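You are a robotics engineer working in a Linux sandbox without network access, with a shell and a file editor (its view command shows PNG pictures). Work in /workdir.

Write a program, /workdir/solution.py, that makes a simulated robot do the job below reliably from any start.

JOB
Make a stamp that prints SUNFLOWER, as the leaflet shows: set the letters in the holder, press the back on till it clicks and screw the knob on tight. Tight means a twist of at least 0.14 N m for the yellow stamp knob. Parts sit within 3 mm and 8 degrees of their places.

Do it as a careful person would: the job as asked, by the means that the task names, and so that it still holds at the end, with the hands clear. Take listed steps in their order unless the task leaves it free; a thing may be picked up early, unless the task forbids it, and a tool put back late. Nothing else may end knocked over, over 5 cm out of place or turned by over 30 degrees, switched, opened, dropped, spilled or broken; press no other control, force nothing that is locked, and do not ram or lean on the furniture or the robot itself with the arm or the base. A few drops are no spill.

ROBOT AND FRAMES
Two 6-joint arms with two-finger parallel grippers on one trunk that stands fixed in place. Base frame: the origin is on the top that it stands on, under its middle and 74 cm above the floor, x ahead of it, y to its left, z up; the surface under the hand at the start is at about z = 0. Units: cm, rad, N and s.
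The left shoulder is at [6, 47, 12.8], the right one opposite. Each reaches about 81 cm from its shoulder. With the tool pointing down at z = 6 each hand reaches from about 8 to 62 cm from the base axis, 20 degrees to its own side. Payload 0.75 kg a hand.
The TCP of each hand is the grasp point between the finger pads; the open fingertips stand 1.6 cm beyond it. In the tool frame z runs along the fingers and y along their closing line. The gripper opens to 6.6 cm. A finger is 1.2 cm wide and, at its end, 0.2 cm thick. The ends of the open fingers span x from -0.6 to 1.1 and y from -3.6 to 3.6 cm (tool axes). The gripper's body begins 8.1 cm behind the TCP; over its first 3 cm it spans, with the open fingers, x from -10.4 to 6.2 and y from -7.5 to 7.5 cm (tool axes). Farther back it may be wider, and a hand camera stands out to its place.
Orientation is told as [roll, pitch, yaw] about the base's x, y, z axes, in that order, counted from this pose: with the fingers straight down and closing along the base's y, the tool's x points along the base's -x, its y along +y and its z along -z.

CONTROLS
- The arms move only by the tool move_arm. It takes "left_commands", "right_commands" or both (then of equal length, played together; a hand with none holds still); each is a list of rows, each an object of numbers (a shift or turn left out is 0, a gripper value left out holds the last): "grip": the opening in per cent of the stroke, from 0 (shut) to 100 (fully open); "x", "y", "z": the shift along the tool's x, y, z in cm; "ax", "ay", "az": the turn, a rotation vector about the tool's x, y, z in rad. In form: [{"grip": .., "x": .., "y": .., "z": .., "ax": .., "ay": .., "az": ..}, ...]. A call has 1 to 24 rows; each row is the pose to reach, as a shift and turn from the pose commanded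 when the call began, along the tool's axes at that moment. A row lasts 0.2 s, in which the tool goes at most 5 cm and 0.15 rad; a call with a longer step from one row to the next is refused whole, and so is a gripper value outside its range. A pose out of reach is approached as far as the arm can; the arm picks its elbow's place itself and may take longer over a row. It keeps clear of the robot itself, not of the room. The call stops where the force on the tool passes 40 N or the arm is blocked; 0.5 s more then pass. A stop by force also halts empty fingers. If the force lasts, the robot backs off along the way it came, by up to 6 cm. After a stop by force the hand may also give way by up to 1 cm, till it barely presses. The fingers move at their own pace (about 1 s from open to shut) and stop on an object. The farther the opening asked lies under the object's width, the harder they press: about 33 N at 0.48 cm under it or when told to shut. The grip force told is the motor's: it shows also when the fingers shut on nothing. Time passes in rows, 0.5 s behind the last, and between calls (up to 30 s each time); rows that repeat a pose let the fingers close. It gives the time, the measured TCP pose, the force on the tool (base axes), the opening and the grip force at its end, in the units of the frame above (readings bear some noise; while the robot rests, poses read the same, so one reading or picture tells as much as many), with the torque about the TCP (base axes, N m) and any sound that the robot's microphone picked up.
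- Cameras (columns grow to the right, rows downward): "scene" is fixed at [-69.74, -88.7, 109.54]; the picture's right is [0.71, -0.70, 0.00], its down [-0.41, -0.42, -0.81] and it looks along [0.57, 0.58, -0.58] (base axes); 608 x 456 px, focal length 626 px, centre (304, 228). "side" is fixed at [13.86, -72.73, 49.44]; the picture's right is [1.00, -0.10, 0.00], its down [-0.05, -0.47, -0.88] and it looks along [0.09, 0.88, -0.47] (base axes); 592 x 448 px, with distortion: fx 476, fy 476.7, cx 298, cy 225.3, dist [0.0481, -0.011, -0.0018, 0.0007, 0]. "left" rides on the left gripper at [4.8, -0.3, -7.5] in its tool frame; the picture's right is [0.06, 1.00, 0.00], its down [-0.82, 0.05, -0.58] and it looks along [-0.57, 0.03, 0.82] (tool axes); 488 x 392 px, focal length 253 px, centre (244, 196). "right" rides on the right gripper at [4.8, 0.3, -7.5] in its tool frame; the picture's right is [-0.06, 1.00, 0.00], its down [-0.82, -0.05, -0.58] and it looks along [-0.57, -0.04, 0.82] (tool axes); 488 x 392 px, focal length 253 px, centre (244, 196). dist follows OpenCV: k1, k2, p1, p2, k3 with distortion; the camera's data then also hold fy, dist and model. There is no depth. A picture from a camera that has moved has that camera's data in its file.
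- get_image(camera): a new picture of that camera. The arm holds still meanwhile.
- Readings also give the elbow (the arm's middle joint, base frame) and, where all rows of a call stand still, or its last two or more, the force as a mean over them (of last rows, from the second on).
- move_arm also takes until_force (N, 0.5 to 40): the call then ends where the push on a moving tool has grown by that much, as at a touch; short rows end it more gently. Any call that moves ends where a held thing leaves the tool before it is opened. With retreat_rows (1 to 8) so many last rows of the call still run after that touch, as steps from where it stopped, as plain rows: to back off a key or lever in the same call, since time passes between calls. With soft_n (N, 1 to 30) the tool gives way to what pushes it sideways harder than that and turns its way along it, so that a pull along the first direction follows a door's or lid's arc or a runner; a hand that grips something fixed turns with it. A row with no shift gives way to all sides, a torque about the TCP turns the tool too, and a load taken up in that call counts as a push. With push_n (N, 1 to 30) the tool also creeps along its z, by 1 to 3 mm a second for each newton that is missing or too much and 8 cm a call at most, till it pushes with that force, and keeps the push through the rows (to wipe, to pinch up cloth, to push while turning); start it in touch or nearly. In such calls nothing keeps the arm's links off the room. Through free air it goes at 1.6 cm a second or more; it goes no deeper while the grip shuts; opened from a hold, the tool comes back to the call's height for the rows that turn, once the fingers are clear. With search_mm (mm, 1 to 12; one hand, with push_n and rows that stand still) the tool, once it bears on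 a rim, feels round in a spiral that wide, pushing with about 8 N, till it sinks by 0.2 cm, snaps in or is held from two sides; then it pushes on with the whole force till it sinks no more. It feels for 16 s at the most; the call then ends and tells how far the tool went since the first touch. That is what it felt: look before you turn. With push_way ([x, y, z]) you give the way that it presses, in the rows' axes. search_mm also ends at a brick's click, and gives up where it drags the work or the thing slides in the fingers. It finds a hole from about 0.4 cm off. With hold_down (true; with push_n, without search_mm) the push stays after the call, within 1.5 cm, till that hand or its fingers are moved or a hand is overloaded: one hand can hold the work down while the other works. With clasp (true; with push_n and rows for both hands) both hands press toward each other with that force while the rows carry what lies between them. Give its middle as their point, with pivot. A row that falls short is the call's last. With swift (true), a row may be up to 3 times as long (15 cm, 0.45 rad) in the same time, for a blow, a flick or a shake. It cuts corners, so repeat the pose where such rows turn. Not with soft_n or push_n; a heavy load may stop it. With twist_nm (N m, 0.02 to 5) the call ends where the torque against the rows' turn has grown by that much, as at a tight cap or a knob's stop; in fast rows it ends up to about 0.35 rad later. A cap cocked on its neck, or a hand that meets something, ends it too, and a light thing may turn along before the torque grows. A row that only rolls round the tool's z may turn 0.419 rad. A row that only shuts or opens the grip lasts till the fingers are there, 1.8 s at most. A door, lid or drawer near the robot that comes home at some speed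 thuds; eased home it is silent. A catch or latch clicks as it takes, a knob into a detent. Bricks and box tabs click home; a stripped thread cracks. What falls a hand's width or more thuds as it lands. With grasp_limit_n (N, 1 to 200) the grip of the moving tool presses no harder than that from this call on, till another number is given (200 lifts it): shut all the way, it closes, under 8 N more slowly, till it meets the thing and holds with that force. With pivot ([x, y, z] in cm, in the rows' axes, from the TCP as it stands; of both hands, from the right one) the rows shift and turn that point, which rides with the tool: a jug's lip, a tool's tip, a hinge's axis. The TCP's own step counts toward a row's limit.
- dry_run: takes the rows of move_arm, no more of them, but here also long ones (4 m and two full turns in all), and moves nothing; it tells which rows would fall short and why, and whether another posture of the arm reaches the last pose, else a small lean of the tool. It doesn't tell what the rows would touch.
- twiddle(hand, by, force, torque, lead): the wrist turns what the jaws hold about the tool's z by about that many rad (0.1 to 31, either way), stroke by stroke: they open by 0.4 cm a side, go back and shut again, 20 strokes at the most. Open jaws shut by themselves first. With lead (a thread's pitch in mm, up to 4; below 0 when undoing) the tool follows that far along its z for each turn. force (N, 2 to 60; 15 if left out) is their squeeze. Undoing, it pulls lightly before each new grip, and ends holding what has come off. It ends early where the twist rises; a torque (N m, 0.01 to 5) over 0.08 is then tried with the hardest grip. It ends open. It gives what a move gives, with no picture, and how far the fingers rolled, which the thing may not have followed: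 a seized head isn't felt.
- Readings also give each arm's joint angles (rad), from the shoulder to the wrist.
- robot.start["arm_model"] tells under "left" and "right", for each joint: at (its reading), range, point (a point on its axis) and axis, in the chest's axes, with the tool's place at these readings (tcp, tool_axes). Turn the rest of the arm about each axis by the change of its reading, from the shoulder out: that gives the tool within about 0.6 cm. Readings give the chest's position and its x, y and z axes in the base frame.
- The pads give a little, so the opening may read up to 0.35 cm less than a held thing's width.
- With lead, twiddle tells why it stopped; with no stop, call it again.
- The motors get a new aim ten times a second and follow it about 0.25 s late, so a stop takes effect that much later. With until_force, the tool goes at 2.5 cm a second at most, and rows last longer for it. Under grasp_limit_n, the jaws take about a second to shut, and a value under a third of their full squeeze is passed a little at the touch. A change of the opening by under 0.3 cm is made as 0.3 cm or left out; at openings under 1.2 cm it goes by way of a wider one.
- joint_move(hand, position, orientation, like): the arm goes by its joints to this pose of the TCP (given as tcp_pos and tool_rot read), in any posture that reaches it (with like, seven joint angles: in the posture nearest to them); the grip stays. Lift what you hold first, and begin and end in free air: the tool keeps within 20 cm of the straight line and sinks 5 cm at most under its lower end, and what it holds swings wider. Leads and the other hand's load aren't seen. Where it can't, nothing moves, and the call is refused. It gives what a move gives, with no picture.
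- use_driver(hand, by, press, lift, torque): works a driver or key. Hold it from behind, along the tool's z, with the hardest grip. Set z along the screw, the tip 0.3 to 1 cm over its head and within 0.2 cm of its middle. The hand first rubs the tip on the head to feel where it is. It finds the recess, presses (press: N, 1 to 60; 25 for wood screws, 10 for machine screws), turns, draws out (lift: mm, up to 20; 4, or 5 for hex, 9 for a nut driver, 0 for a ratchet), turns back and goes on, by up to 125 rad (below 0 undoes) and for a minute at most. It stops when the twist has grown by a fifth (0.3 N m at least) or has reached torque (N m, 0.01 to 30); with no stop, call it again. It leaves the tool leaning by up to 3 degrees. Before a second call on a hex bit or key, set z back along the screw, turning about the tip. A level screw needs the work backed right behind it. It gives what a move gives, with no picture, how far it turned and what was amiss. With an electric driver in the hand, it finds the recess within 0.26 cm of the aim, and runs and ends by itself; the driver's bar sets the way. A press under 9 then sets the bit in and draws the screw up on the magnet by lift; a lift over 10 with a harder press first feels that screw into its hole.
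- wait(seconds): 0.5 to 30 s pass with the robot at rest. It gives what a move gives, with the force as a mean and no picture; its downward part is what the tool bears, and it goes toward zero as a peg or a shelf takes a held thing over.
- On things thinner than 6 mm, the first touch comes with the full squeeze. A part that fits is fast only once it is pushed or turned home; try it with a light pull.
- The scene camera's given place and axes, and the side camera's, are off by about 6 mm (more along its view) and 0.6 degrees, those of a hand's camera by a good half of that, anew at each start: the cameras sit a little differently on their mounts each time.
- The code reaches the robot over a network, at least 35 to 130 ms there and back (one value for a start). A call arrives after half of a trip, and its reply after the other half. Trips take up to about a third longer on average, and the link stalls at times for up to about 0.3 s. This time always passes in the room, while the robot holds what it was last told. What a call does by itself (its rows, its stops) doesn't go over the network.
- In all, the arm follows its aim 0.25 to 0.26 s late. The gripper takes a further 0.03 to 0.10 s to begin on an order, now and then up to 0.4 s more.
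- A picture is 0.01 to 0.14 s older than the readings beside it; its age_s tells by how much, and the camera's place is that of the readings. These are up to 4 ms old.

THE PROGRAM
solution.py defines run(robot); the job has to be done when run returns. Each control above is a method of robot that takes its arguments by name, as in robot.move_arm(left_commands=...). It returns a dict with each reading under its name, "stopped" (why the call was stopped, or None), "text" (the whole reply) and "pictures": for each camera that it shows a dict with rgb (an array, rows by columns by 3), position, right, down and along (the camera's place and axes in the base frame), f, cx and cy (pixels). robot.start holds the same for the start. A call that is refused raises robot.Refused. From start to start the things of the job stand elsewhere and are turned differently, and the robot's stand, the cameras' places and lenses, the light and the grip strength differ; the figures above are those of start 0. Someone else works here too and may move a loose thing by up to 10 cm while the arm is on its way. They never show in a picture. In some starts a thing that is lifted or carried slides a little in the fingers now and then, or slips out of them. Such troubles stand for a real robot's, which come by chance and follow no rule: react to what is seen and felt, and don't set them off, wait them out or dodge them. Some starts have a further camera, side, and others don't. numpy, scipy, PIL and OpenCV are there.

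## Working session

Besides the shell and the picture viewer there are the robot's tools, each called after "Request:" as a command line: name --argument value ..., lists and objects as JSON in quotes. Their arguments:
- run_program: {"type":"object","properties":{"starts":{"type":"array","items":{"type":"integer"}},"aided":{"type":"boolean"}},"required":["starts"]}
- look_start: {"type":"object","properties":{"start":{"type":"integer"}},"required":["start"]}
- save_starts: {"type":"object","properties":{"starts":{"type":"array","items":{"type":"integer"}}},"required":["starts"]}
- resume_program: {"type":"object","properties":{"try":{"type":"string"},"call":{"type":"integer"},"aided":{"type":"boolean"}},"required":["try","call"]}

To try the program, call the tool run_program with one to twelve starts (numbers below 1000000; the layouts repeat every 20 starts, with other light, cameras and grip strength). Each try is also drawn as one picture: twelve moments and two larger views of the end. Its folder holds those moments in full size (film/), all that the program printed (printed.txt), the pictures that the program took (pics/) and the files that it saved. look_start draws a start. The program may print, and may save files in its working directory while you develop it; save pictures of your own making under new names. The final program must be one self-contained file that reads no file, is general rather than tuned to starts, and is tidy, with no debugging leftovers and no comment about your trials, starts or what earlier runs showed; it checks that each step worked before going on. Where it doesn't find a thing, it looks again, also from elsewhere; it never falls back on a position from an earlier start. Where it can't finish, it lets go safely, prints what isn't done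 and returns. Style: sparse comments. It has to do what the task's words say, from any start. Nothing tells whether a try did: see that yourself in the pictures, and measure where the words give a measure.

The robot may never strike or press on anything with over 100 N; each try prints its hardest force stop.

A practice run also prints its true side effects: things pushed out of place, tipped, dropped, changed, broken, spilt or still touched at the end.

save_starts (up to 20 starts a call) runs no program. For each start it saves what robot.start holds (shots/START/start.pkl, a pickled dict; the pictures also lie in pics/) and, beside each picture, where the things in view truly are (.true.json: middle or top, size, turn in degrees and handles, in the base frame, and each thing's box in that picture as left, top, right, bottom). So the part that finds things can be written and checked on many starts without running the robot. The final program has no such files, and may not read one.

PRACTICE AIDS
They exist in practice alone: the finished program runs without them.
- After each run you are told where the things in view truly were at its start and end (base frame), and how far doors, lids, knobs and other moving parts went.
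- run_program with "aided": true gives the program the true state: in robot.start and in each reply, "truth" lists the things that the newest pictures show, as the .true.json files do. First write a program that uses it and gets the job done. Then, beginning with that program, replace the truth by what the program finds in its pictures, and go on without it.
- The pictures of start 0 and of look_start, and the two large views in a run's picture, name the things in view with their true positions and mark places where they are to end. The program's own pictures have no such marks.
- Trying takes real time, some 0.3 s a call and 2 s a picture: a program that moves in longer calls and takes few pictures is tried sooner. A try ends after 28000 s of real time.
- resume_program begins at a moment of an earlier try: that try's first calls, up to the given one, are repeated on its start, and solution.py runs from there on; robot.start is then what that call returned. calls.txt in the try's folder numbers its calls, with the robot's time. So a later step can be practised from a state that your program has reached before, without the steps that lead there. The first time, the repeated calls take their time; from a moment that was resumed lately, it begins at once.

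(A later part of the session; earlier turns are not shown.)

```bash
cd /workdir; ls; ls runs; sed 's/, /,/g; s/\.0\b//g' runs/009_start0/log.txt | head -150
```

```text
pics
runs
shots
solution.py
src
start0
tmp
002_start0
003_start0
003_start14
003_start17
004_start14
005_start0
006_start0
007_start0
008_start0
008_start7
009_start0
009_start7
go True [0.6,-0.4,-0.8]
look 0 survey True [0.8,749,0.75,81] moved [-9.2,-12.2,-0.6,90.3,-2.3,16.4] holder [0.1,0.1,0,-0.3,2.3,1.1]
go True [-0.6,-1.2,-1.6]
look 1 survey True [0.75,717,0.8,164] moved [2.2,2.3,0.2,-3.9,1.1,-0.1] holder [0,0,-0,-0.1,0.8,0.3]
go True [0.5,0.1,-0.7]
look 2 survey True [0.84,721,0.65,42] moved [-0.3,-0,0.1,-0.6,-2.1,2] holder [0.1,-0.1,-0,0.1,1.4,1.1]
go True [-0.7,0.5,-0]
line True [-0.1,-0.1,-1.4] [0.8,1.7,1.3]
look 3 pre True [0.76,494,0.78,100,0.91,117] moved [-0,0.4,0.2,-2.1,0.4,-1.4] holder [-0.5,0.1,-0,-0.3,18.7,0.8]
line True [-0.4,-0.6,-2.1] [0.2,0.3,1.6]
settle 2 [0.3,-0.3,0.7]
look 4 around True [0.76,436,0.74,140,0.85,130] moved [0.1,0.3,0.3,-1.1,1.7,0.2] holder [-0.5,0.2,-0,0.2,16,3.2]
grip 1.38 32.6
look 5 gripped True [0.75,425,0.72,146,0.86,124] moved [-0.1,0.1,-0.1,-0,-0.5,-0.6] holder [-0.5,0.2,-0.1,0.6,17.2,2.5]
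grip [-0,0.5,0.2,17.9,-9.6,2.4]
line True [-0.8,0.6,-0.3] [0.6,0.3,-2.9]
look 6 lifted True [0.75,561,0.83,39,0.86,124] moved [-0,-0.3,0.2,1.7,-1.6,1.1] holder [0.1,-0.5,0,0.3,-0,0.1]
grip [-0,0.1,-0.3,-25.3,-9,-2.1]
=== slot 5 (0,0)
go True [-0.4,-0.6,-1.3]
look 7 hover True [0.71,311,0.77,139,0.98,139] moved [0.3,-0.1,-0.8,-6.3,2.8,-1.1] holder [0.1,-0.1,0,-0.2,1.2,0.4]
grip [-0.2,-0.2,0.5,8.5,-9.9,-9.2]
settle 0 [0.2,-0.3,-0.5]
   rel before [0.2,-0.3,2.5,0.5,-0.1,4.4] [0.4,1.1,1.3]
   rel down [-0.2,-0.8,-7.2,-3.7,-0.9,1.7] [0.3,1.7,1.9]
look 8 in True [0.75,305,0.82,178,0.98,125] moved [-0,-0.2,-0.1,-0.4,1,-0.9] holder [0.3,-0.3,0,-0.2,1.1,2.4]
   rel seen [-0.1,0.7,-7.8,11.9,-2.8,-1.7] [0.3,1.7,1.9]
grip [-0,1.2,-0.2,25.1,-12,-11.6]
=== slot 6 (0.06,0)
look 9 hover True [0.77,328,0.76,136,0.97,139] moved [0,0.2,0.3,0.3,0.1,-0.2] holder [-0.1,-0.3,0,-0.2,-1.6,1.2]
grip [-0.1,-0,0.3,8.2,-11.3,-8]
settle 0 [0.3,-0.2,0.6]
   rel before [1,-0.2,3.6,0.8,-3.7,4] [0.5,2.1,1]
   rel down [0.3,-0.6,-6,-2.8,0.1,4.8] [0.5,1.4,1.5]
look 10 in True [0.77,312,0.83,186,0.99,126] moved [-0,-0.2,-0,-1.1,-0.1,0.2] holder [0.3,-0.1,-0,-0.9,-2,4.2]
   rel seen [-0.1,0,-6.3,10.6,6.3,-0.6] [0.5,1.4,1.5]
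grip [-0.2,0.7,0.1,20.9,-6.6,-10.5]
=== slot 7 (0,0.06)
look 11 hover True [0.73,331,0.79,157,0.97,139] moved [0.3,-0.1,0.1,0.7,-0.5,0.4] holder [0.5,-0,0,-0.8,0,0.7]
grip [-0.2,-0.1,0.5,9.6,-10.1,-11.8]
settle 0 [0,-0.3,-0.1]
   rel before [-0.1,0.1,2.9,-4,3.3,1.5] [0.7,-0.3,1.3]
   rel down [-0.2,-0.8,-6.9,-7.9,3.1,2.1] [-0.6,-1.9,0.6]
look 12 in True [0.75,314,0.79,169,0.99,125] moved [-0.3,0.4,-0.4,-0.9,0.9,-0.3] holder [0.3,0.3,-0,-0.8,-4.3,-1]
   rel seen [-0.2,0,-6.8,3.3,12.1,5.9] [-0.6,-1.9,0.6]
grip [-0.2,0.8,0.1,21.7,-6.4,-10.2]
=== slot 6 (-0.1,0)
look 13 hover True [0.76,332,0.78,147,0.99,139] moved [0.2,-0.2,0.2,1.2,0.5,-0.7] holder [0.3,-0.3,0,-0.1,1,1.3]
grip [-0.4,0.5,-1.8,-21.1,2.3,-1.5]
settle 1 [0.1,-0.2,-0.2]
   rel before [-0.9,-0.3,2.8,-1.2,1.2,1.8] [0.8,2.6,0.1]
   rel down [-0.4,0,-6.1,-1.5,0.5,-1.2] [0.5,0.2,2.2]
look 14 in True [0.74,308,0.8,180,1,125] moved [-0.4,0.3,-0.1,-1.4,-1.7,-0.6] holder [0.2,-0.2,-0,-0.7,-2.4,-1]
   rel seen [-0.4,0.1,-5.1,36.5,2.4,5.1] [0.5,0.2,2.2]
grip [-0.4,0.4,-1.1,14.7,-0.4,1.7]
=== slot 7 (0,-0.1)
look 15 hover True [0.71,317,0.77,143,0.96,135] moved [0.3,-0.3,-0.2,0.7,0.3,1.8] holder [0.2,-0,-0,-0.7,-3.9,-0.7]
grip [-0.4,0,-1,7.7,-3.8,-4.3]
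settle 3 [0.2,0.2,-0.2]
   rel before [0.3,-0.8,2.8,0.7,-1.3,-1.4] [0.5,2.1,-0.6]
   rel down [0.7,-1,-6.5,1.2,-3.7,-3] [1.2,3,1.2]
look 16 in True [0.72,313,0.83,180,0.99,121] moved [-0,0.1,0.2,0.5,0.7,-1.1] holder [0.5,-0,-0,-0.5,-3.4,1.5]
   rel seen [0.1,0.3,-7.2,16.2,3.2,-2.7] [1.2,3,1.2]
grip [-0.5,1.3,-1.6,23.6,4.3,-2.6]
=== slot 6 (0.1,0.1)
look 17 hover True [0.76,337,0.77,145,0.97,139] moved [-0,-0,-0,0.3,0.6,0.4] holder [0.5,-0.2,0,-0.1,3,0.8]
grip [-0.4,-0.1,-0.9,7.3,-1.2,-1.5]
settle 0 [0.4,-0.1,-1]
   rel before [1.4,0.8,2,-2.5,0.5,1.8] [0.3,0.9,0.1]
   rel down [1.5,1.5,0.3,2,-2.9,1] [-1.4,-4.1,10.7]
   rel wiggle 0.15 [2.1,1.2,0.2,1.6,-1,3.2] [-3.8,-7.8,5.7]
   rel wiggle 0.25 [0.5,-0,-5.6,-4.7,7.7,-1.4] [-5,-6.9,0.5]
look 18 in True [0.77,316,0.82,182,1,127] moved [-0.1,0.2,0.1,-1,-0.8,-1.7] holder [0.5,0,-0,-0.8,5.7,1]
   rel seen [0.2,0.6,-6,9.4,7.5,0.1] [-5,-6.9,0.5]
grip [-0.4,0.8,-1.2,19.9,0.8,-1.6]
=== slot 5 (-0.1,0.1)
look 19 hover True [0.74,337,0.77,140,0.99,138] moved [0.2,-0.2,-0.1,1.1,-0.3,1.9] holder [0.5,-0.1,0,0.2,1.4,1.7]
grip [-0.3,0.6,-1.9,-20,0.5,-1.9]
settle 4 [0.1,-0.5,1]
   rel before [-0.9,0.4,4,-4,-1,2.4] [3.1,4.4,0.6]
   rel down [-1.1,0.4,-5.6,-2.3,0.7,1.9] [0.5,0.3,1.1]
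look 20 in True [0.76,315,0.83,176,0.98,124] moved [-0.1,-0.1,0.2,-0.6,0.5,-0.2] holder [-0.1,-0.3,0,-0,-2.2,0.6]
   rel seen [-0.2,0.7,-5.2,33.7,-1.3,2.1] [0.5,0.3,1.1]
grip [-0.2,0.5,-1.2,16.2,-5.6,-3]
=== slot 7 (0,0)
look 21 hover True [0.72,330,0.73,138,0.95,138] moved [0.1,-0.1,-0.2,-0.5,-0,0.5] holder [-0,-0,-0,-0.8,-3.5,-0.1]
grip [-0.4,-0.1,-0.8,7.7,-3.7,-5.5]
settle 4 [0.5,0.2,0.4]
   rel before [0.5,0.2,3.4,0.4,-1,-1.6] [0.4,1,0.6]
   rel down [-0.4,-0.8,-6.5,-3.3,0.2,5.1] [0,-0.2,0]
look 22 in True [0.74,325,0.83,183,1,125] moved [-0.2,0.1,0,1,-0.3,-0.6] holder [-0.1,0.3,-0,-1,-5.7,0.3]
   rel seen [-0.4,0.3,-7.2,11.8,7.3,8.3] [0,-0.2,0]
grip [-0.4,1.1,-1.5,22.3,2.4,-2.2]
=== slot 8 (0,0)
look 23 hover True [0.76,380,0.85,117,0.97,124] moved [-0,0.1,0,-0.5,0.3,0.1] holder [-0.1,0,-0,-0.4,-3.8,-0.2]
grip [-0.5,1.4,-1.7,26.3,6.7,0.1]
settle 2 [0.1,-0.4,-0.2]
   rel before [0.2,-0.5,2.8,-2.9,-3.6,0.3] [-0.5,-0.4,-0.1]
   rel down [1.3,0.5,-0.8,5.9,-8.3,-0.4] [-1.1,-2.3,8.4]
   rel wiggle 0.15 [0.4,0.5,-5.6,0.4,1.2,-2.2] [-2.4,-2.9,-0.8]
look 24 in True [0.77,389,0.88,140,0.98,112] moved [-0.1,0.1,-0.2,0.2,0.8,-0.5] holder [0.1,-0,-0,-0.6,-4.9,-1.3]
   rel seen [0.1,1.1,-5.7,5,5.2,-0.5] [-2.4,-2.9,-0.8]
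grip [-0.6,2,-2,31.5,10,0.3]
line True [-0.2,1.2,0.9] [0.9,1.5,1.3]
   rel deep [0,1.3,-11.1,3.2,-5.8,1.1] [0.9,1.5,1.3]
grip 2.58 0.1
line True [0.4,-0.7,0.8] [0,1.2,-2.5]
look 25 after True [0.75,441,0.87,165,1,87] moved [0.1,0.2,0.4,-1.2,-0.6,-0] holder [0.1,0,-0,-0.5,0.5,0.2]
[0.082,-0.04,-1.398,0,0,-0.001]
```

```bash
cd /workdir; sed 's/, /,/g; s/\.0\b//g' runs/009_start7/log.txt | head -80; tail -c 3000 runs/009_start7/texts.txt
```

```text
go True [0,0.2,-1]
look 0 survey True [0.73,689,0.43,43] moved [-8.7,-8.4,6,22.9,20.2,-27.1] holder [0.1,0,0,0,2,-1.3]
go True [-0.4,-0.3,-0.5]
look 1 survey True [0.73,677,0.76,160] moved [-3.6,2.6,-2.1,-4.1,-5.4,-2.1] holder [-0,-0.1,-0,0,2.8,0.5]
go True [0.3,0,-1.1]
look 2 survey True [0.8,659,0.67,50] moved [0.5,-8.1,0.3,5.8,3.6,2.1] holder [0.2,-0.1,0,0.2,0.6,1.1]
go True [0.2,1.1,-1.9]
line True [0.4,-0.1,-1.5] [-0.3,-0.1,1.3]
look 3 pre True [0.9,278,0,0,0.9,107] moved [-1.9,1.1,-0.2,-1.8,-6.7,2.3] holder [0,0,-0,-0,-0,0]
line True [-0.4,-0.1,-1.3] [0.3,1.2,2.4]
settle 0 [-0.4,-0.1,-1.3]
look 4 around True [0.88,259,0,0,0.96,136] moved [-0.2,0.3,0.1,-0.9,1.4,-1.5] holder [0,0,-0,-0,-0,0]
grip 1.37 33.3
look 5 gripped True [0.87,257,0,0,0.62,68] moved [0.1,-0.1,-0.3,-0.4,-0.3,-0.2] holder [0,0,-0,-0,-0,0]
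grip [-1,0.1,-0.2,-15.7,-23.4,9.7]
line True [-0.2,0.7,-1.8] [-0.1,0,-1.9]
look 6 lifted True [0.91,278,0,0,0.72,78] moved [0.2,-1,-0.2,0.4,0.4,2.2] holder [0,0,-0,-0,-0,0]
grip [-2.7,0.2,-0.4,-16.5,-19.5,11.6]
=== slot 5 (0,0)
go True [-0,-0.6,-1.2]
look 7 hover True [0.4,167,0.43,73,0.86,101] moved [0.3,4.5,-2,-8.2,1,-5.4] holder [0.2,0,0,-0,0.4,-0.7]
grip [-2.8,-0.5,0.1,-14.5,-7,16.3]
settle 4 [0,0.5,0.8]
   rel before [0.1,0.5,3.8,1.4,-1.1,0.7] [0.7,4.1,1.5]
   rel near [-0.7,0.7,1.5,3.1,-3.1,2.9] [-1,0.3,0.3]
   rel search [0.8,1.9,-11,5.6,0.8,12.5] [0.9,1.6,1.1]
stopped in row 3 (right hand): it sank and bears again,or is held from two sides; the commanded pose is now the measured one
look 8 in True [0.35,140,0.6,135,0.91,81] moved [2.7,-0.3,-0.8,-1.2,-1.4,2.1] holder [0.4,0.4,0,-0.7,4.9,-0.4]
   rel seen [0.5,0.2,-10.1,54.6,1.3,-5.8] [0.9,1.6,1.1]
grip [-3,1,1,32.5,-3.7,-0.1]
=== slot 6 (0.06,0)
look 9 hover True [0.38,159,0.3,54,0.96,109] moved [-0.5,0.1,0.5,0.9,2.2,-0.1] holder [0.6,0.1,0,-0.2,6.7,0.5]
grip [-2.9,0.4,1.3,25,-11.9,-16.7]
settle 4 [-0.4,1.1,0.6]
   rel before [0.2,1.2,3.6,3.7,0.3,-2.8] [1.2,5.5,2.6]
   rel near [0.3,1.4,3.5,3.9,-3.4,5.2] [0.8,2.4,5.2]
   rel search [0.1,3.2,-10.2,5,-9.2,0.2] [0.5,0.9,1.2]
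stopped in row 3 (right hand): it sank and bears again,or is held from two sides; the commanded pose is now the measured one
look 10 in True [0.39,147,0.39,94,0.9,83] moved [-0.1,-0.1,0.1,-2.8,-13.8,-1.7] holder [0.4,0.5,0,-0.1,5,1.9]
   rel seen [0.6,4,-11.3,-17.2,-9.5,-11.9] [0.5,0.9,1.2]
grip [-2.6,0.9,0.2,-10.9,-16,-29.8]
=== slot 7 (0,0.06)
look 11 hover True [0.57,239,0.39,74,0.91,105] moved [3.8,0.2,-1.4,3.3,13.9,0.2] holder [0,-0.9,-0,0.8,2.9,-3.3]
grip [-2.6,-1.5,1.8,-30.4,-20.1,-26.3]
settle 1 [0.2,-0.3,-0.5]
   rel before [0.2,0.2,2.5,-3.9,1.5,2.5] [-2.5,-5.3,-0.7]
   rel near [0.1,0.3,2.4,-4.1,2.3,-1.8] [2,0.1,1.2]
   rel search [0.9,-2.6,-14.1,25.7,-8.2,-3.6] [-0.8,-1,5.4]
stopped in row 3 (right hand): it sank and bears again,or is held from two sides; the commanded pose is now the measured one
look 12 in True [0.49,177,0.31,61,0.95,80] moved [-1.4,-0.1,-0.2,-1.2,-0.9,-1.3] holder [0.3,-1.9,-0.1,1.9,6,-2.3]
   rel seen [0.1,1.1,-14.6,9.7,3.5,-7.8] [-0.8,-1,5.4]
grip [-3,-0.3,0.6,-45.9,-6,-31.6]
=== slot 6 (-0.1,0)
look 13 hover True [0.59,251,0.55,108,0.88,106] moved [0.9,0.5,-0,1.5,1.1,1] holder [0.3,-1.5,-0,1.2,4.6,-1.3]
grip [-2.8,-1.9,1.6,-63.2,-8.3,-4.5]
settle 2 [-0.2,-0.1,0.5]
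   rel before [-1.2,-0.2,3.5,-3.4,0.1,2] [1.5,4,-1]
   rel near [-1,-0.8,1.1,-3.9,-0.7,2.7] [0.1,2,-0.4]
   rel search [-1,0,-14.4,6.6,-8.9,1.1] [-5.1,-8.8,8.2]
9 move_arm {} time: 32.8
20 get_image {'camera': 'right'} taken
21 move_arm {} time: 34.1
22 move_arm {} time: 34.9
23 move_arm {} time: 35.7
24 move_arm {} time: 37.7
25 move_arm {} time: 38.6
26 move_arm {} time: 39.4
27 move_arm {} time: 40.3
28 move_arm {} time: 41.1
29 move_arm {} time: 42.9
30 move_arm {'push_n': 4, 'search_mm': 3, 'push_way': [0.30760635263216685, 0.012366848596348403, 0.9514333360126341]} time: 52.2 | the right tool went since the first touch: [0.11, 0.13, -1.09] | stopped in row 3 (right hand): it sank and bears again, or is held from two sides; the commanded pose is now the measured one
31 get_image {'camera': 'right'} taken
32 move_arm {} time: 55.4
33 joint_move {'hand': 'right', 'position': [28.695917593225186, 2.9217134489491485, 11.8519594576209], 'orientation': [-0.017469540092214242, -0.26185161906899523, 1.543286574599361]} time: 56.4
34 move_arm {} time: 58.0
35 move_arm {} time: 59.6
36 get_image {'camera': 'right'} taken
37 move_arm {} time: 62.1
38 move_arm {} time: 62.9
39 move_arm {} time: 63.7
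40 move_arm {} time: 64.5
41 move_arm {} time: 65.4
42 move_arm {} time: 67.0
43 move_arm {'push_n': 4, 'search_mm': 3, 'push_way': [0.26798263232548125, 0.008438112466697964, 0.9633867899394848]} time: 73.2 | the right tool went since the first touch: [-0.05, 0.19, -1.39] | stopped in row 3 (right hand): it sank and bears again, or is held from two sides; the commanded pose is now the measured one
44 get_image {'camera': 'right'} taken
45 move_arm {} time: 76.4
46 joint_move {'hand': 'right', 'position': [28.71044852121018, 1.0584187496362176, 11.94274187515759], 'orientation': [-0.00199536391151911, -0.29429099280699433, 1.5690279263965707]} time: 77.3
47 move_arm {} time: 78.9
48 move_arm {} time: 80.5
49 get_image {'camera': 'right'} taken
50 move_arm {} time: 81.8
51 move_arm {} time: 82.6
52 move_arm {} time: 84.6
53 move_arm {} time: 85.4
54 move_arm {} time: 86.7
55 move_arm {'push_n': 4, 'search_mm': 3, 'push_way': [0.33303710650033747, 0.003304852543955153, 0.942907929568707]} time: 97.4 | the right tool went since the first touch: [0.04, -0.32, -1.44] | stopped in row 3 (right hand): it sank and bears again, or is held from two sides; the commanded pose is now the measured one
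56 get_image {'camera': 'right'} taken
57 move_arm {} time: 100.7
58 joint_move {'hand': 'right', 'position': [29.126688037965994, -0.8214940387149454, 11.805445438478486], 'orientation': [-0.012451135433142024, -0.3411743827363627, 1.5652412021655235]} time: 101.6
59 move_arm {} time: 103.2
60 move_arm {} time: 104.8
61 get_image {'camera': 'right'} taken
62 move_arm {} time: 106.1
63 move_arm {} time: 106.9
64 move_arm {} time: 107.7
65 move_arm {} time: 109.8
66 move_arm {} time: 110.6
67 move_arm {} time: 111.4
68 move_arm {} time: 113.0
69 move_arm {'push_n': 4, 'search_mm': 3, 'push_way': [0.362375122949304, 0.00963199940966722, 0.9319825614542627]} time: 131.8 | the right tool went since the first touch: [-0.13, 0.07, -0.02]
```

```bash
cd /workdir; wc src/*.py tmp/lab.py tmp/x5.py; cat src/a_geom.py src/b_shapes.py src/c_models.py
```

```text
  116   420  2948 src/a_geom.py
   83   500  3832 src/b_shapes.py
   73   559  3698 src/c_models.py
  232  1589 11883 src/d_vision.py
  161  1004  7651 src/e_arm.py
   48   192  3271 tmp/lab.py
   41   123  2622 tmp/x5.py
  754  4387 35905 total
"""Assembles the SUNFLOWER word stamp. Units: cm, rad, N, s."""
import itertools
from collections import namedtuple

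import cv2
import numpy as np
from numpy.linalg import norm
from scipy.spatial import ConvexHull
from scipy.spatial.transform import Rotation

DEG = np.pi / 180
EX, EY, EZ = np.eye(3)


# ---------------------------------------------------------------- geometry

def turn(v):
    return cv2.Rodrigues(np.asarray(v, float))[0]


def rotvec(R):
    return Rotation.from_matrix(R).as_rotvec()


def pose(p=(0, 0, 0), R=None):
    T = np.eye(4)
    T[:3, 3] = p
    if R is not None:
        T[:3, :3] = R
    return T


def spin(v):
    return pose(R=turn(v))


def inv(T):
    return pose(-T[:3, :3].T @ T[:3, 3], T[:3, :3].T)


def apply(T, X):
    return np.asarray(X, float) @ T[:3, :3].T + T[:3, 3]


def nudge(T, d):
    """T shifted and turned by the six numbers d, along its own axes."""
    return T @ pose(d[:3], turn(d[3:]))


def gap(A, B):
    """The six numbers that nudge A into B."""
    D = inv(A) @ B
    return np.r_[D[:3, 3], rotvec(D[:3, :3])]


def raised(T, dz):
    return pose((0, 0, dz)) @ T


def unit(v):
    return v / np.maximum(norm(v, axis=-1, keepdims=True), 1e-12)


def wrap(a):
    return (a + np.pi) % (2 * np.pi) - np.pi


def heading(T):
    return np.arctan2(T[1, 0], T[0, 0])


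def flat(x, y, z, yaw):
    return pose((x, y, z), turn(yaw * EZ))


DOWN = np.diag([-1.0, 1.0, -1.0])


# -------------------------------------------------------------- kinematics

UPPER_ARM = np.array([5.955, 0.0, 30.0])
FOREARM, HAND = 30.0, 19.98
JOINT_AXES = (EZ, EY, EY, EZ, EY, EZ)
JOINT_LINKS = (0 * EZ, UPPER_ARM, FOREARM * EZ, 0 * EZ, 0 * EZ, HAND * EZ)
JOINT_LOW = np.array([-3.05, -1.81, 0.035, -3.05, -1.83, -3.05])
JOINT_HIGH = np.array([3.05, 1.22, 3.1, 3.05, 2.199, 3.05])


def chain(q):
    """Joint points, joint axes and tool pose, from the shoulder."""
    p, R, points, axes = np.zeros(3), np.eye(3), [], []
    for angle, axis, link in zip(q, JOINT_AXES, JOINT_LINKS):
        points.append(p)
        axes.append(R @ axis)
        R = R @ turn(angle * axis)
        p = p + R @ link
    return np.array(points), np.array(axes), pose(p, R)


def forward(q):
    return chain(q)[2]


def inverse(T):
    """Joint angles for a tool pose given from the shoulder, or None."""
    w = T[:3, 3] - HAND * T[:3, 2]
    upper, bend = norm(UPPER_ARM), np.arctan2(UPPER_ARM[0], UPPER_ARM[2])
    c = (w @ w - upper ** 2 - FOREARM ** 2) / (2 * upper * FOREARM)
    if abs(c) >= 1:
        return None
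    elbow = np.arccos(c)
    waist = np.arctan2(w[1], w[0])
    lift = np.arctan2(norm(w[:2]), w[2]) - np.arctan2(FOREARM * np.sin(elbow), upper + FOREARM * c)
    W = (turn(waist * EZ) @ turn((lift + elbow) * EY)).T @ T[:3, :3]
    return np.array([waist, lift - bend, elbow + bend, np.arctan2(W[1, 2], W[0, 2]),
                     np.arccos(np.clip(W[2, 2], -1, 1)), np.arctan2(W[2, 1], -W[2, 0])])


# ------------------------------------------------------------------ shapes

MAT, WOOD, DARK, WHITE, YELLOW, RED, ANY = range(7)


def corners(x, y, z):
    return np.array(list(itertools.product(x, y, z)), float)


def block(cx, cy, sx, sy, z0, z1):
    return corners((cx - sx / 2, cx + sx / 2), (cy - sy / 2, cy + sy / 2), (z0, z1))


def lathe(cx, cy, profile, sides=16):
    a = np.arange(sides) * 2 * np.pi / sides
    return np.array([(cx + r * np.cos(t), cy + r * np.sin(t), z) for r, z in profile for t in a])


def spread(a, b, step):
    n = max(1, int(norm(b - a) / step))
    return a + (b - a) * ((np.arange(n) + 0.5) / n)[:, None]


class Shape:
    """Convex solids (vertices, stuff), with points strewn along their edges and printed lines."""

    def __init__(self, solids, lines=(), step=0.08):
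        self.solids = solids
        self.stuff = np.array([stuff for _, stuff in solids])
        self.centres = np.array([(v.min(0) + v.max(0)) / 2 for v, _ in solids])
        self.radii = np.array([norm(v - c, axis=1).max() for (v, _), c in zip(solids, self.centres)])
        faces, edges = [], [(np.array(a, float), np.array(b, float), EZ, EZ, -1) for a, b in lines]
        for i, (v, _) in enumerate(solids):
            hull = ConvexHull(v)
            eq = hull.equations
            faces.append(eq[np.unique(eq.round(5) + 0.0, axis=0, return_index=True)[1]])
            for f, others in enumerate(hull.neighbors):
                for g in others:
                    if f < g and eq[f, :3] @ eq[g, :3] < 0.9999:
                        a, b = np.intersect1d(hull.simplices[f], hull.simplices[g])
                        edges.append((v[a], v[b], eq[f, :3], eq[g, :3], i))
        most = max(map(len, faces))
        self.planes = np.array([np.r_[f, np.repeat(f[:1], most - len(f), 0)] for f in faces])
        rows = []
        for a, b, n1, n2, owner in edges:
            p = spread(a, b, step if norm(b - a) < 100 else 200)
            to_end = np.minimum(norm(p - a, axis=1), norm(p - b, axis=1))
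            if owner >= 0 and len(faces[owner]) > 12:
                to_end[:] = 9
            rows.append(np.c_[p, to_end, np.tile(np.r_[(b - a) / len(p), n1, n2, owner], (len(p), 1))])
        rows = np.vstack(rows)
        self.points, self.to_end, self.steps = rows[:, :3], rows[:, 3], rows[:, 4:7]
        self.n1, self.n2, self.owner = rows[:, 7:10], rows[:, 10:13], rows[:, 13].astype(int)

    def cast(self, origin, rays):
        """First hits of rays: which rays, their depth, the solid and the face's normal."""
        c = self.centres - origin
        along = unit(rays) @ c.T
        ray, solid = np.nonzero((c * c).sum(1) - np.maximum(along, 0) ** 2 < self.radii ** 2)
        height = (self.planes[..., :3] @ origin + self.planes[..., 3])[solid]
        slope = np.einsum('npk,nk->np', self.planes[solid, :, :3], rays[ray])
        t = -height / np.where(slope == 0, 1e-12, slope)
        enter = np.where(slope < 0, t, -np.inf)
        face, depth = enter.argmax(1), enter.max(1)
        hit = np.nonzero((depth > 0) & (depth < np.where(slope >= 0, t, np.inf).min(1)))[0]
        hit = hit[np.argsort(depth[hit])]
        hit = hit[np.unique(ray[hit], return_index=True)[1]]
        return ray[hit], depth[hit], solid[hit], self.planes[solid[hit], face[hit], :3]

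    def distance(self, points):
        """A lower bound of each point's distance from the shape, negative inside it."""
        out = norm(points[:, None] - self.centres, axis=2) - self.radii
        i, s = np.nonzero(out < 3)
        inside = np.einsum('npk,nk->np', self.planes[s, :, :3], points[i]) + self.planes[s, :, 3]
        out[i, s] = np.maximum(out[i, s], inside.max(1))
        return out.min(1)


class Thing:
    def __init__(self, name, shape, T):
        self.name, self.shape, self.T = name, shape, T


# ------------------------------------------------------------------ models
# All places are in the board's frame: origin on the table under its middle, axes like the robot's.

WORD = 'SUNFLOWER'
MAT_TOP = 0.89
BOARD_SIZE = (32.0, 72.0)
HOLDER_HOME = pose((-7.5, 0, 0))
SLOT_Y = [1.75 * (4 - i) for i in range(len(WORD))]
SLOT_WIDTH, RIM_Z, POST_Z, PIN_Z, PIN_Y = 1.56, 3.51, 5.52, 6.53, 9.2
PEG_WIDTH, PEG_LENGTH, NECK_LENGTH = 1.49, 4.3, 0.91
BACK_THICKNESS, STUD_TOP, KNOB_HEIGHT, KNOB_WIDTH = 1.2, 2.1, 3.5, 3.2


def comb(x, y, width, length, holes, hole, z, stuff):
    """A bar along y with square holes through it."""
    solids = [(corners((x + s * hole / 2, x + s * width / 2), (y - length / 2, y + length / 2), z), stuff)
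              for s in (-1, 1)]
    ys = [-length / 2] + [h + s * hole / 2 for h in sorted(holes) for s in (-1, 1)] + [length / 2]
    return solids + [(corners((x - hole / 2, x + hole / 2), (y + a, y + b), z), stuff)
                     for a, b in zip(ys[::2], ys[1::2])]


def make_board():
    solids = [(block(0, 0, 400, 400, -1, 0), WOOD), (block(0, 0, *BOARD_SIZE, 0, MAT_TOP - 0.1), WOOD),
              (block(0, 0, *BOARD_SIZE, MAT_TOP - 0.1, MAT_TOP), MAT)]
    for x, y in itertools.product((-10, -3), (-21.5, 21.5)):
        solids += comb(x, y, 2.8, 12.6, (-4.5, 0, 4.5), 1.26, (MAT_TOP, 2.0), WOOD)
    solids += [(block(3, y, 0.8, 2, MAT_TOP, 1.68), WOOD) for y in (-2.5, 10.5)]
    for s in (-1, 1):
        solids.append((corners((-9.6, -5.4), (s * 10.06, s * 11), (MAT_TOP, 2.68)), WOOD))
        solids += [(corners(x, (s * 8.2, s * 10.06), (MAT_TOP, 2.68)), WOOD) for x in ((-9.6, -8.86), (-6.14, -5.4))]
    grid = ([((x, -34, 0.9), (x, 34, 0.9)) for x in range(-14, 15, 2)]
            + [((-14, y, 0.9), (14, y, 0.9)) for y in range(-34, 35, 2)])
    return Shape(solids, grid, step=0.12)


def make_holder():
    solids = comb(0, 0, 2.6, 16.86, SLOT_Y, SLOT_WIDTH, (1.72, RIM_Z), DARK)
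    for s in (-1, 1):
        solids.append((corners((-1.3, 1.3), (s * 8.43, s * 10), (1.72, POST_Z)), DARK))
        solids.append((lathe(0, s * PIN_Y, [(0.33, POST_Z), (0.33, PIN_Z - 0.2), (0.15, PIN_Z)], 12), ANY))
    return Shape(solids)


def make_finger(s):
    """A finger in the tool's frame when the grip is shut; s is its side."""
    blade = np.array([(0.79, 0, 1.6), (0.79, 0.2, 1.6), (-0.18, 0, 1.58), (-0.18, 0.2, 1.58),
                      (1.92, 0.6, -4.0), (1.92, 2.64, -4.0), (-2.62, 0.68, -5.1), (-2.62, 2.9, -5.1)])
    root = corners((-3, 2.3), (0.6, 3.3), (-4.25, -8.1))
    return Shape([(blade * [1, s, 1], DARK), (root * [1, s, 1], ANY)])


def finger_outline(s):
    lines = (((0.85, 0.32, 1.32), (1.81, 2.4, -3.44)), ((-0.3, 0.03, 1.25), (-2.38, 0.61, -4.43)),
             ((0.6, 0, 1.596), (0.0, 0, 1.584)))
    return [np.array(line) * [1, s, 1] for line in lines]


BOARD, HOLDER = make_board(), make_holder()
PEG = Shape([(block(0, 0, PEG_WIDTH, PEG_WIDTH, NECK_LENGTH, PEG_LENGTH - 0.01), WOOD),
             (block(0, 0, PEG_WIDTH, PEG_WIDTH, PEG_LENGTH - 0.01, PEG_LENGTH), WHITE),
             (block(0, 0, 1.1, 1.1, 0.21, NECK_LENGTH), WOOD), (block(0, 0, 1.08, 1.08, 0, 0.21), RED)])
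BACK = Shape([(block(0, 0, 2.56, 19.98, 0, BACK_THICKNESS), WOOD),
              (lathe(0, 0, [(0.25, BACK_THICKNESS), (0.25, STUD_TOP - 0.2), (0.19, STUD_TOP)], 12), YELLOW)])
KNOB = Shape([(lathe(0, 0, [(1.59, 1.76), (1.59, 3.0), (1.25, 3.4), (0.5, KNOB_HEIGHT)], 24), YELLOW),
              (lathe(0, 0, [(0.9, 0), (0.9, 1.76)], 24), ANY)])
FINGERS = {s: make_finger(s) for s in (-1, 1)}


def fingers_at(tool, width):
    return [Thing('finger', shape, tool @ pose((0, s * width / 2, 0))) for s, shape in FINGERS.items()]
```

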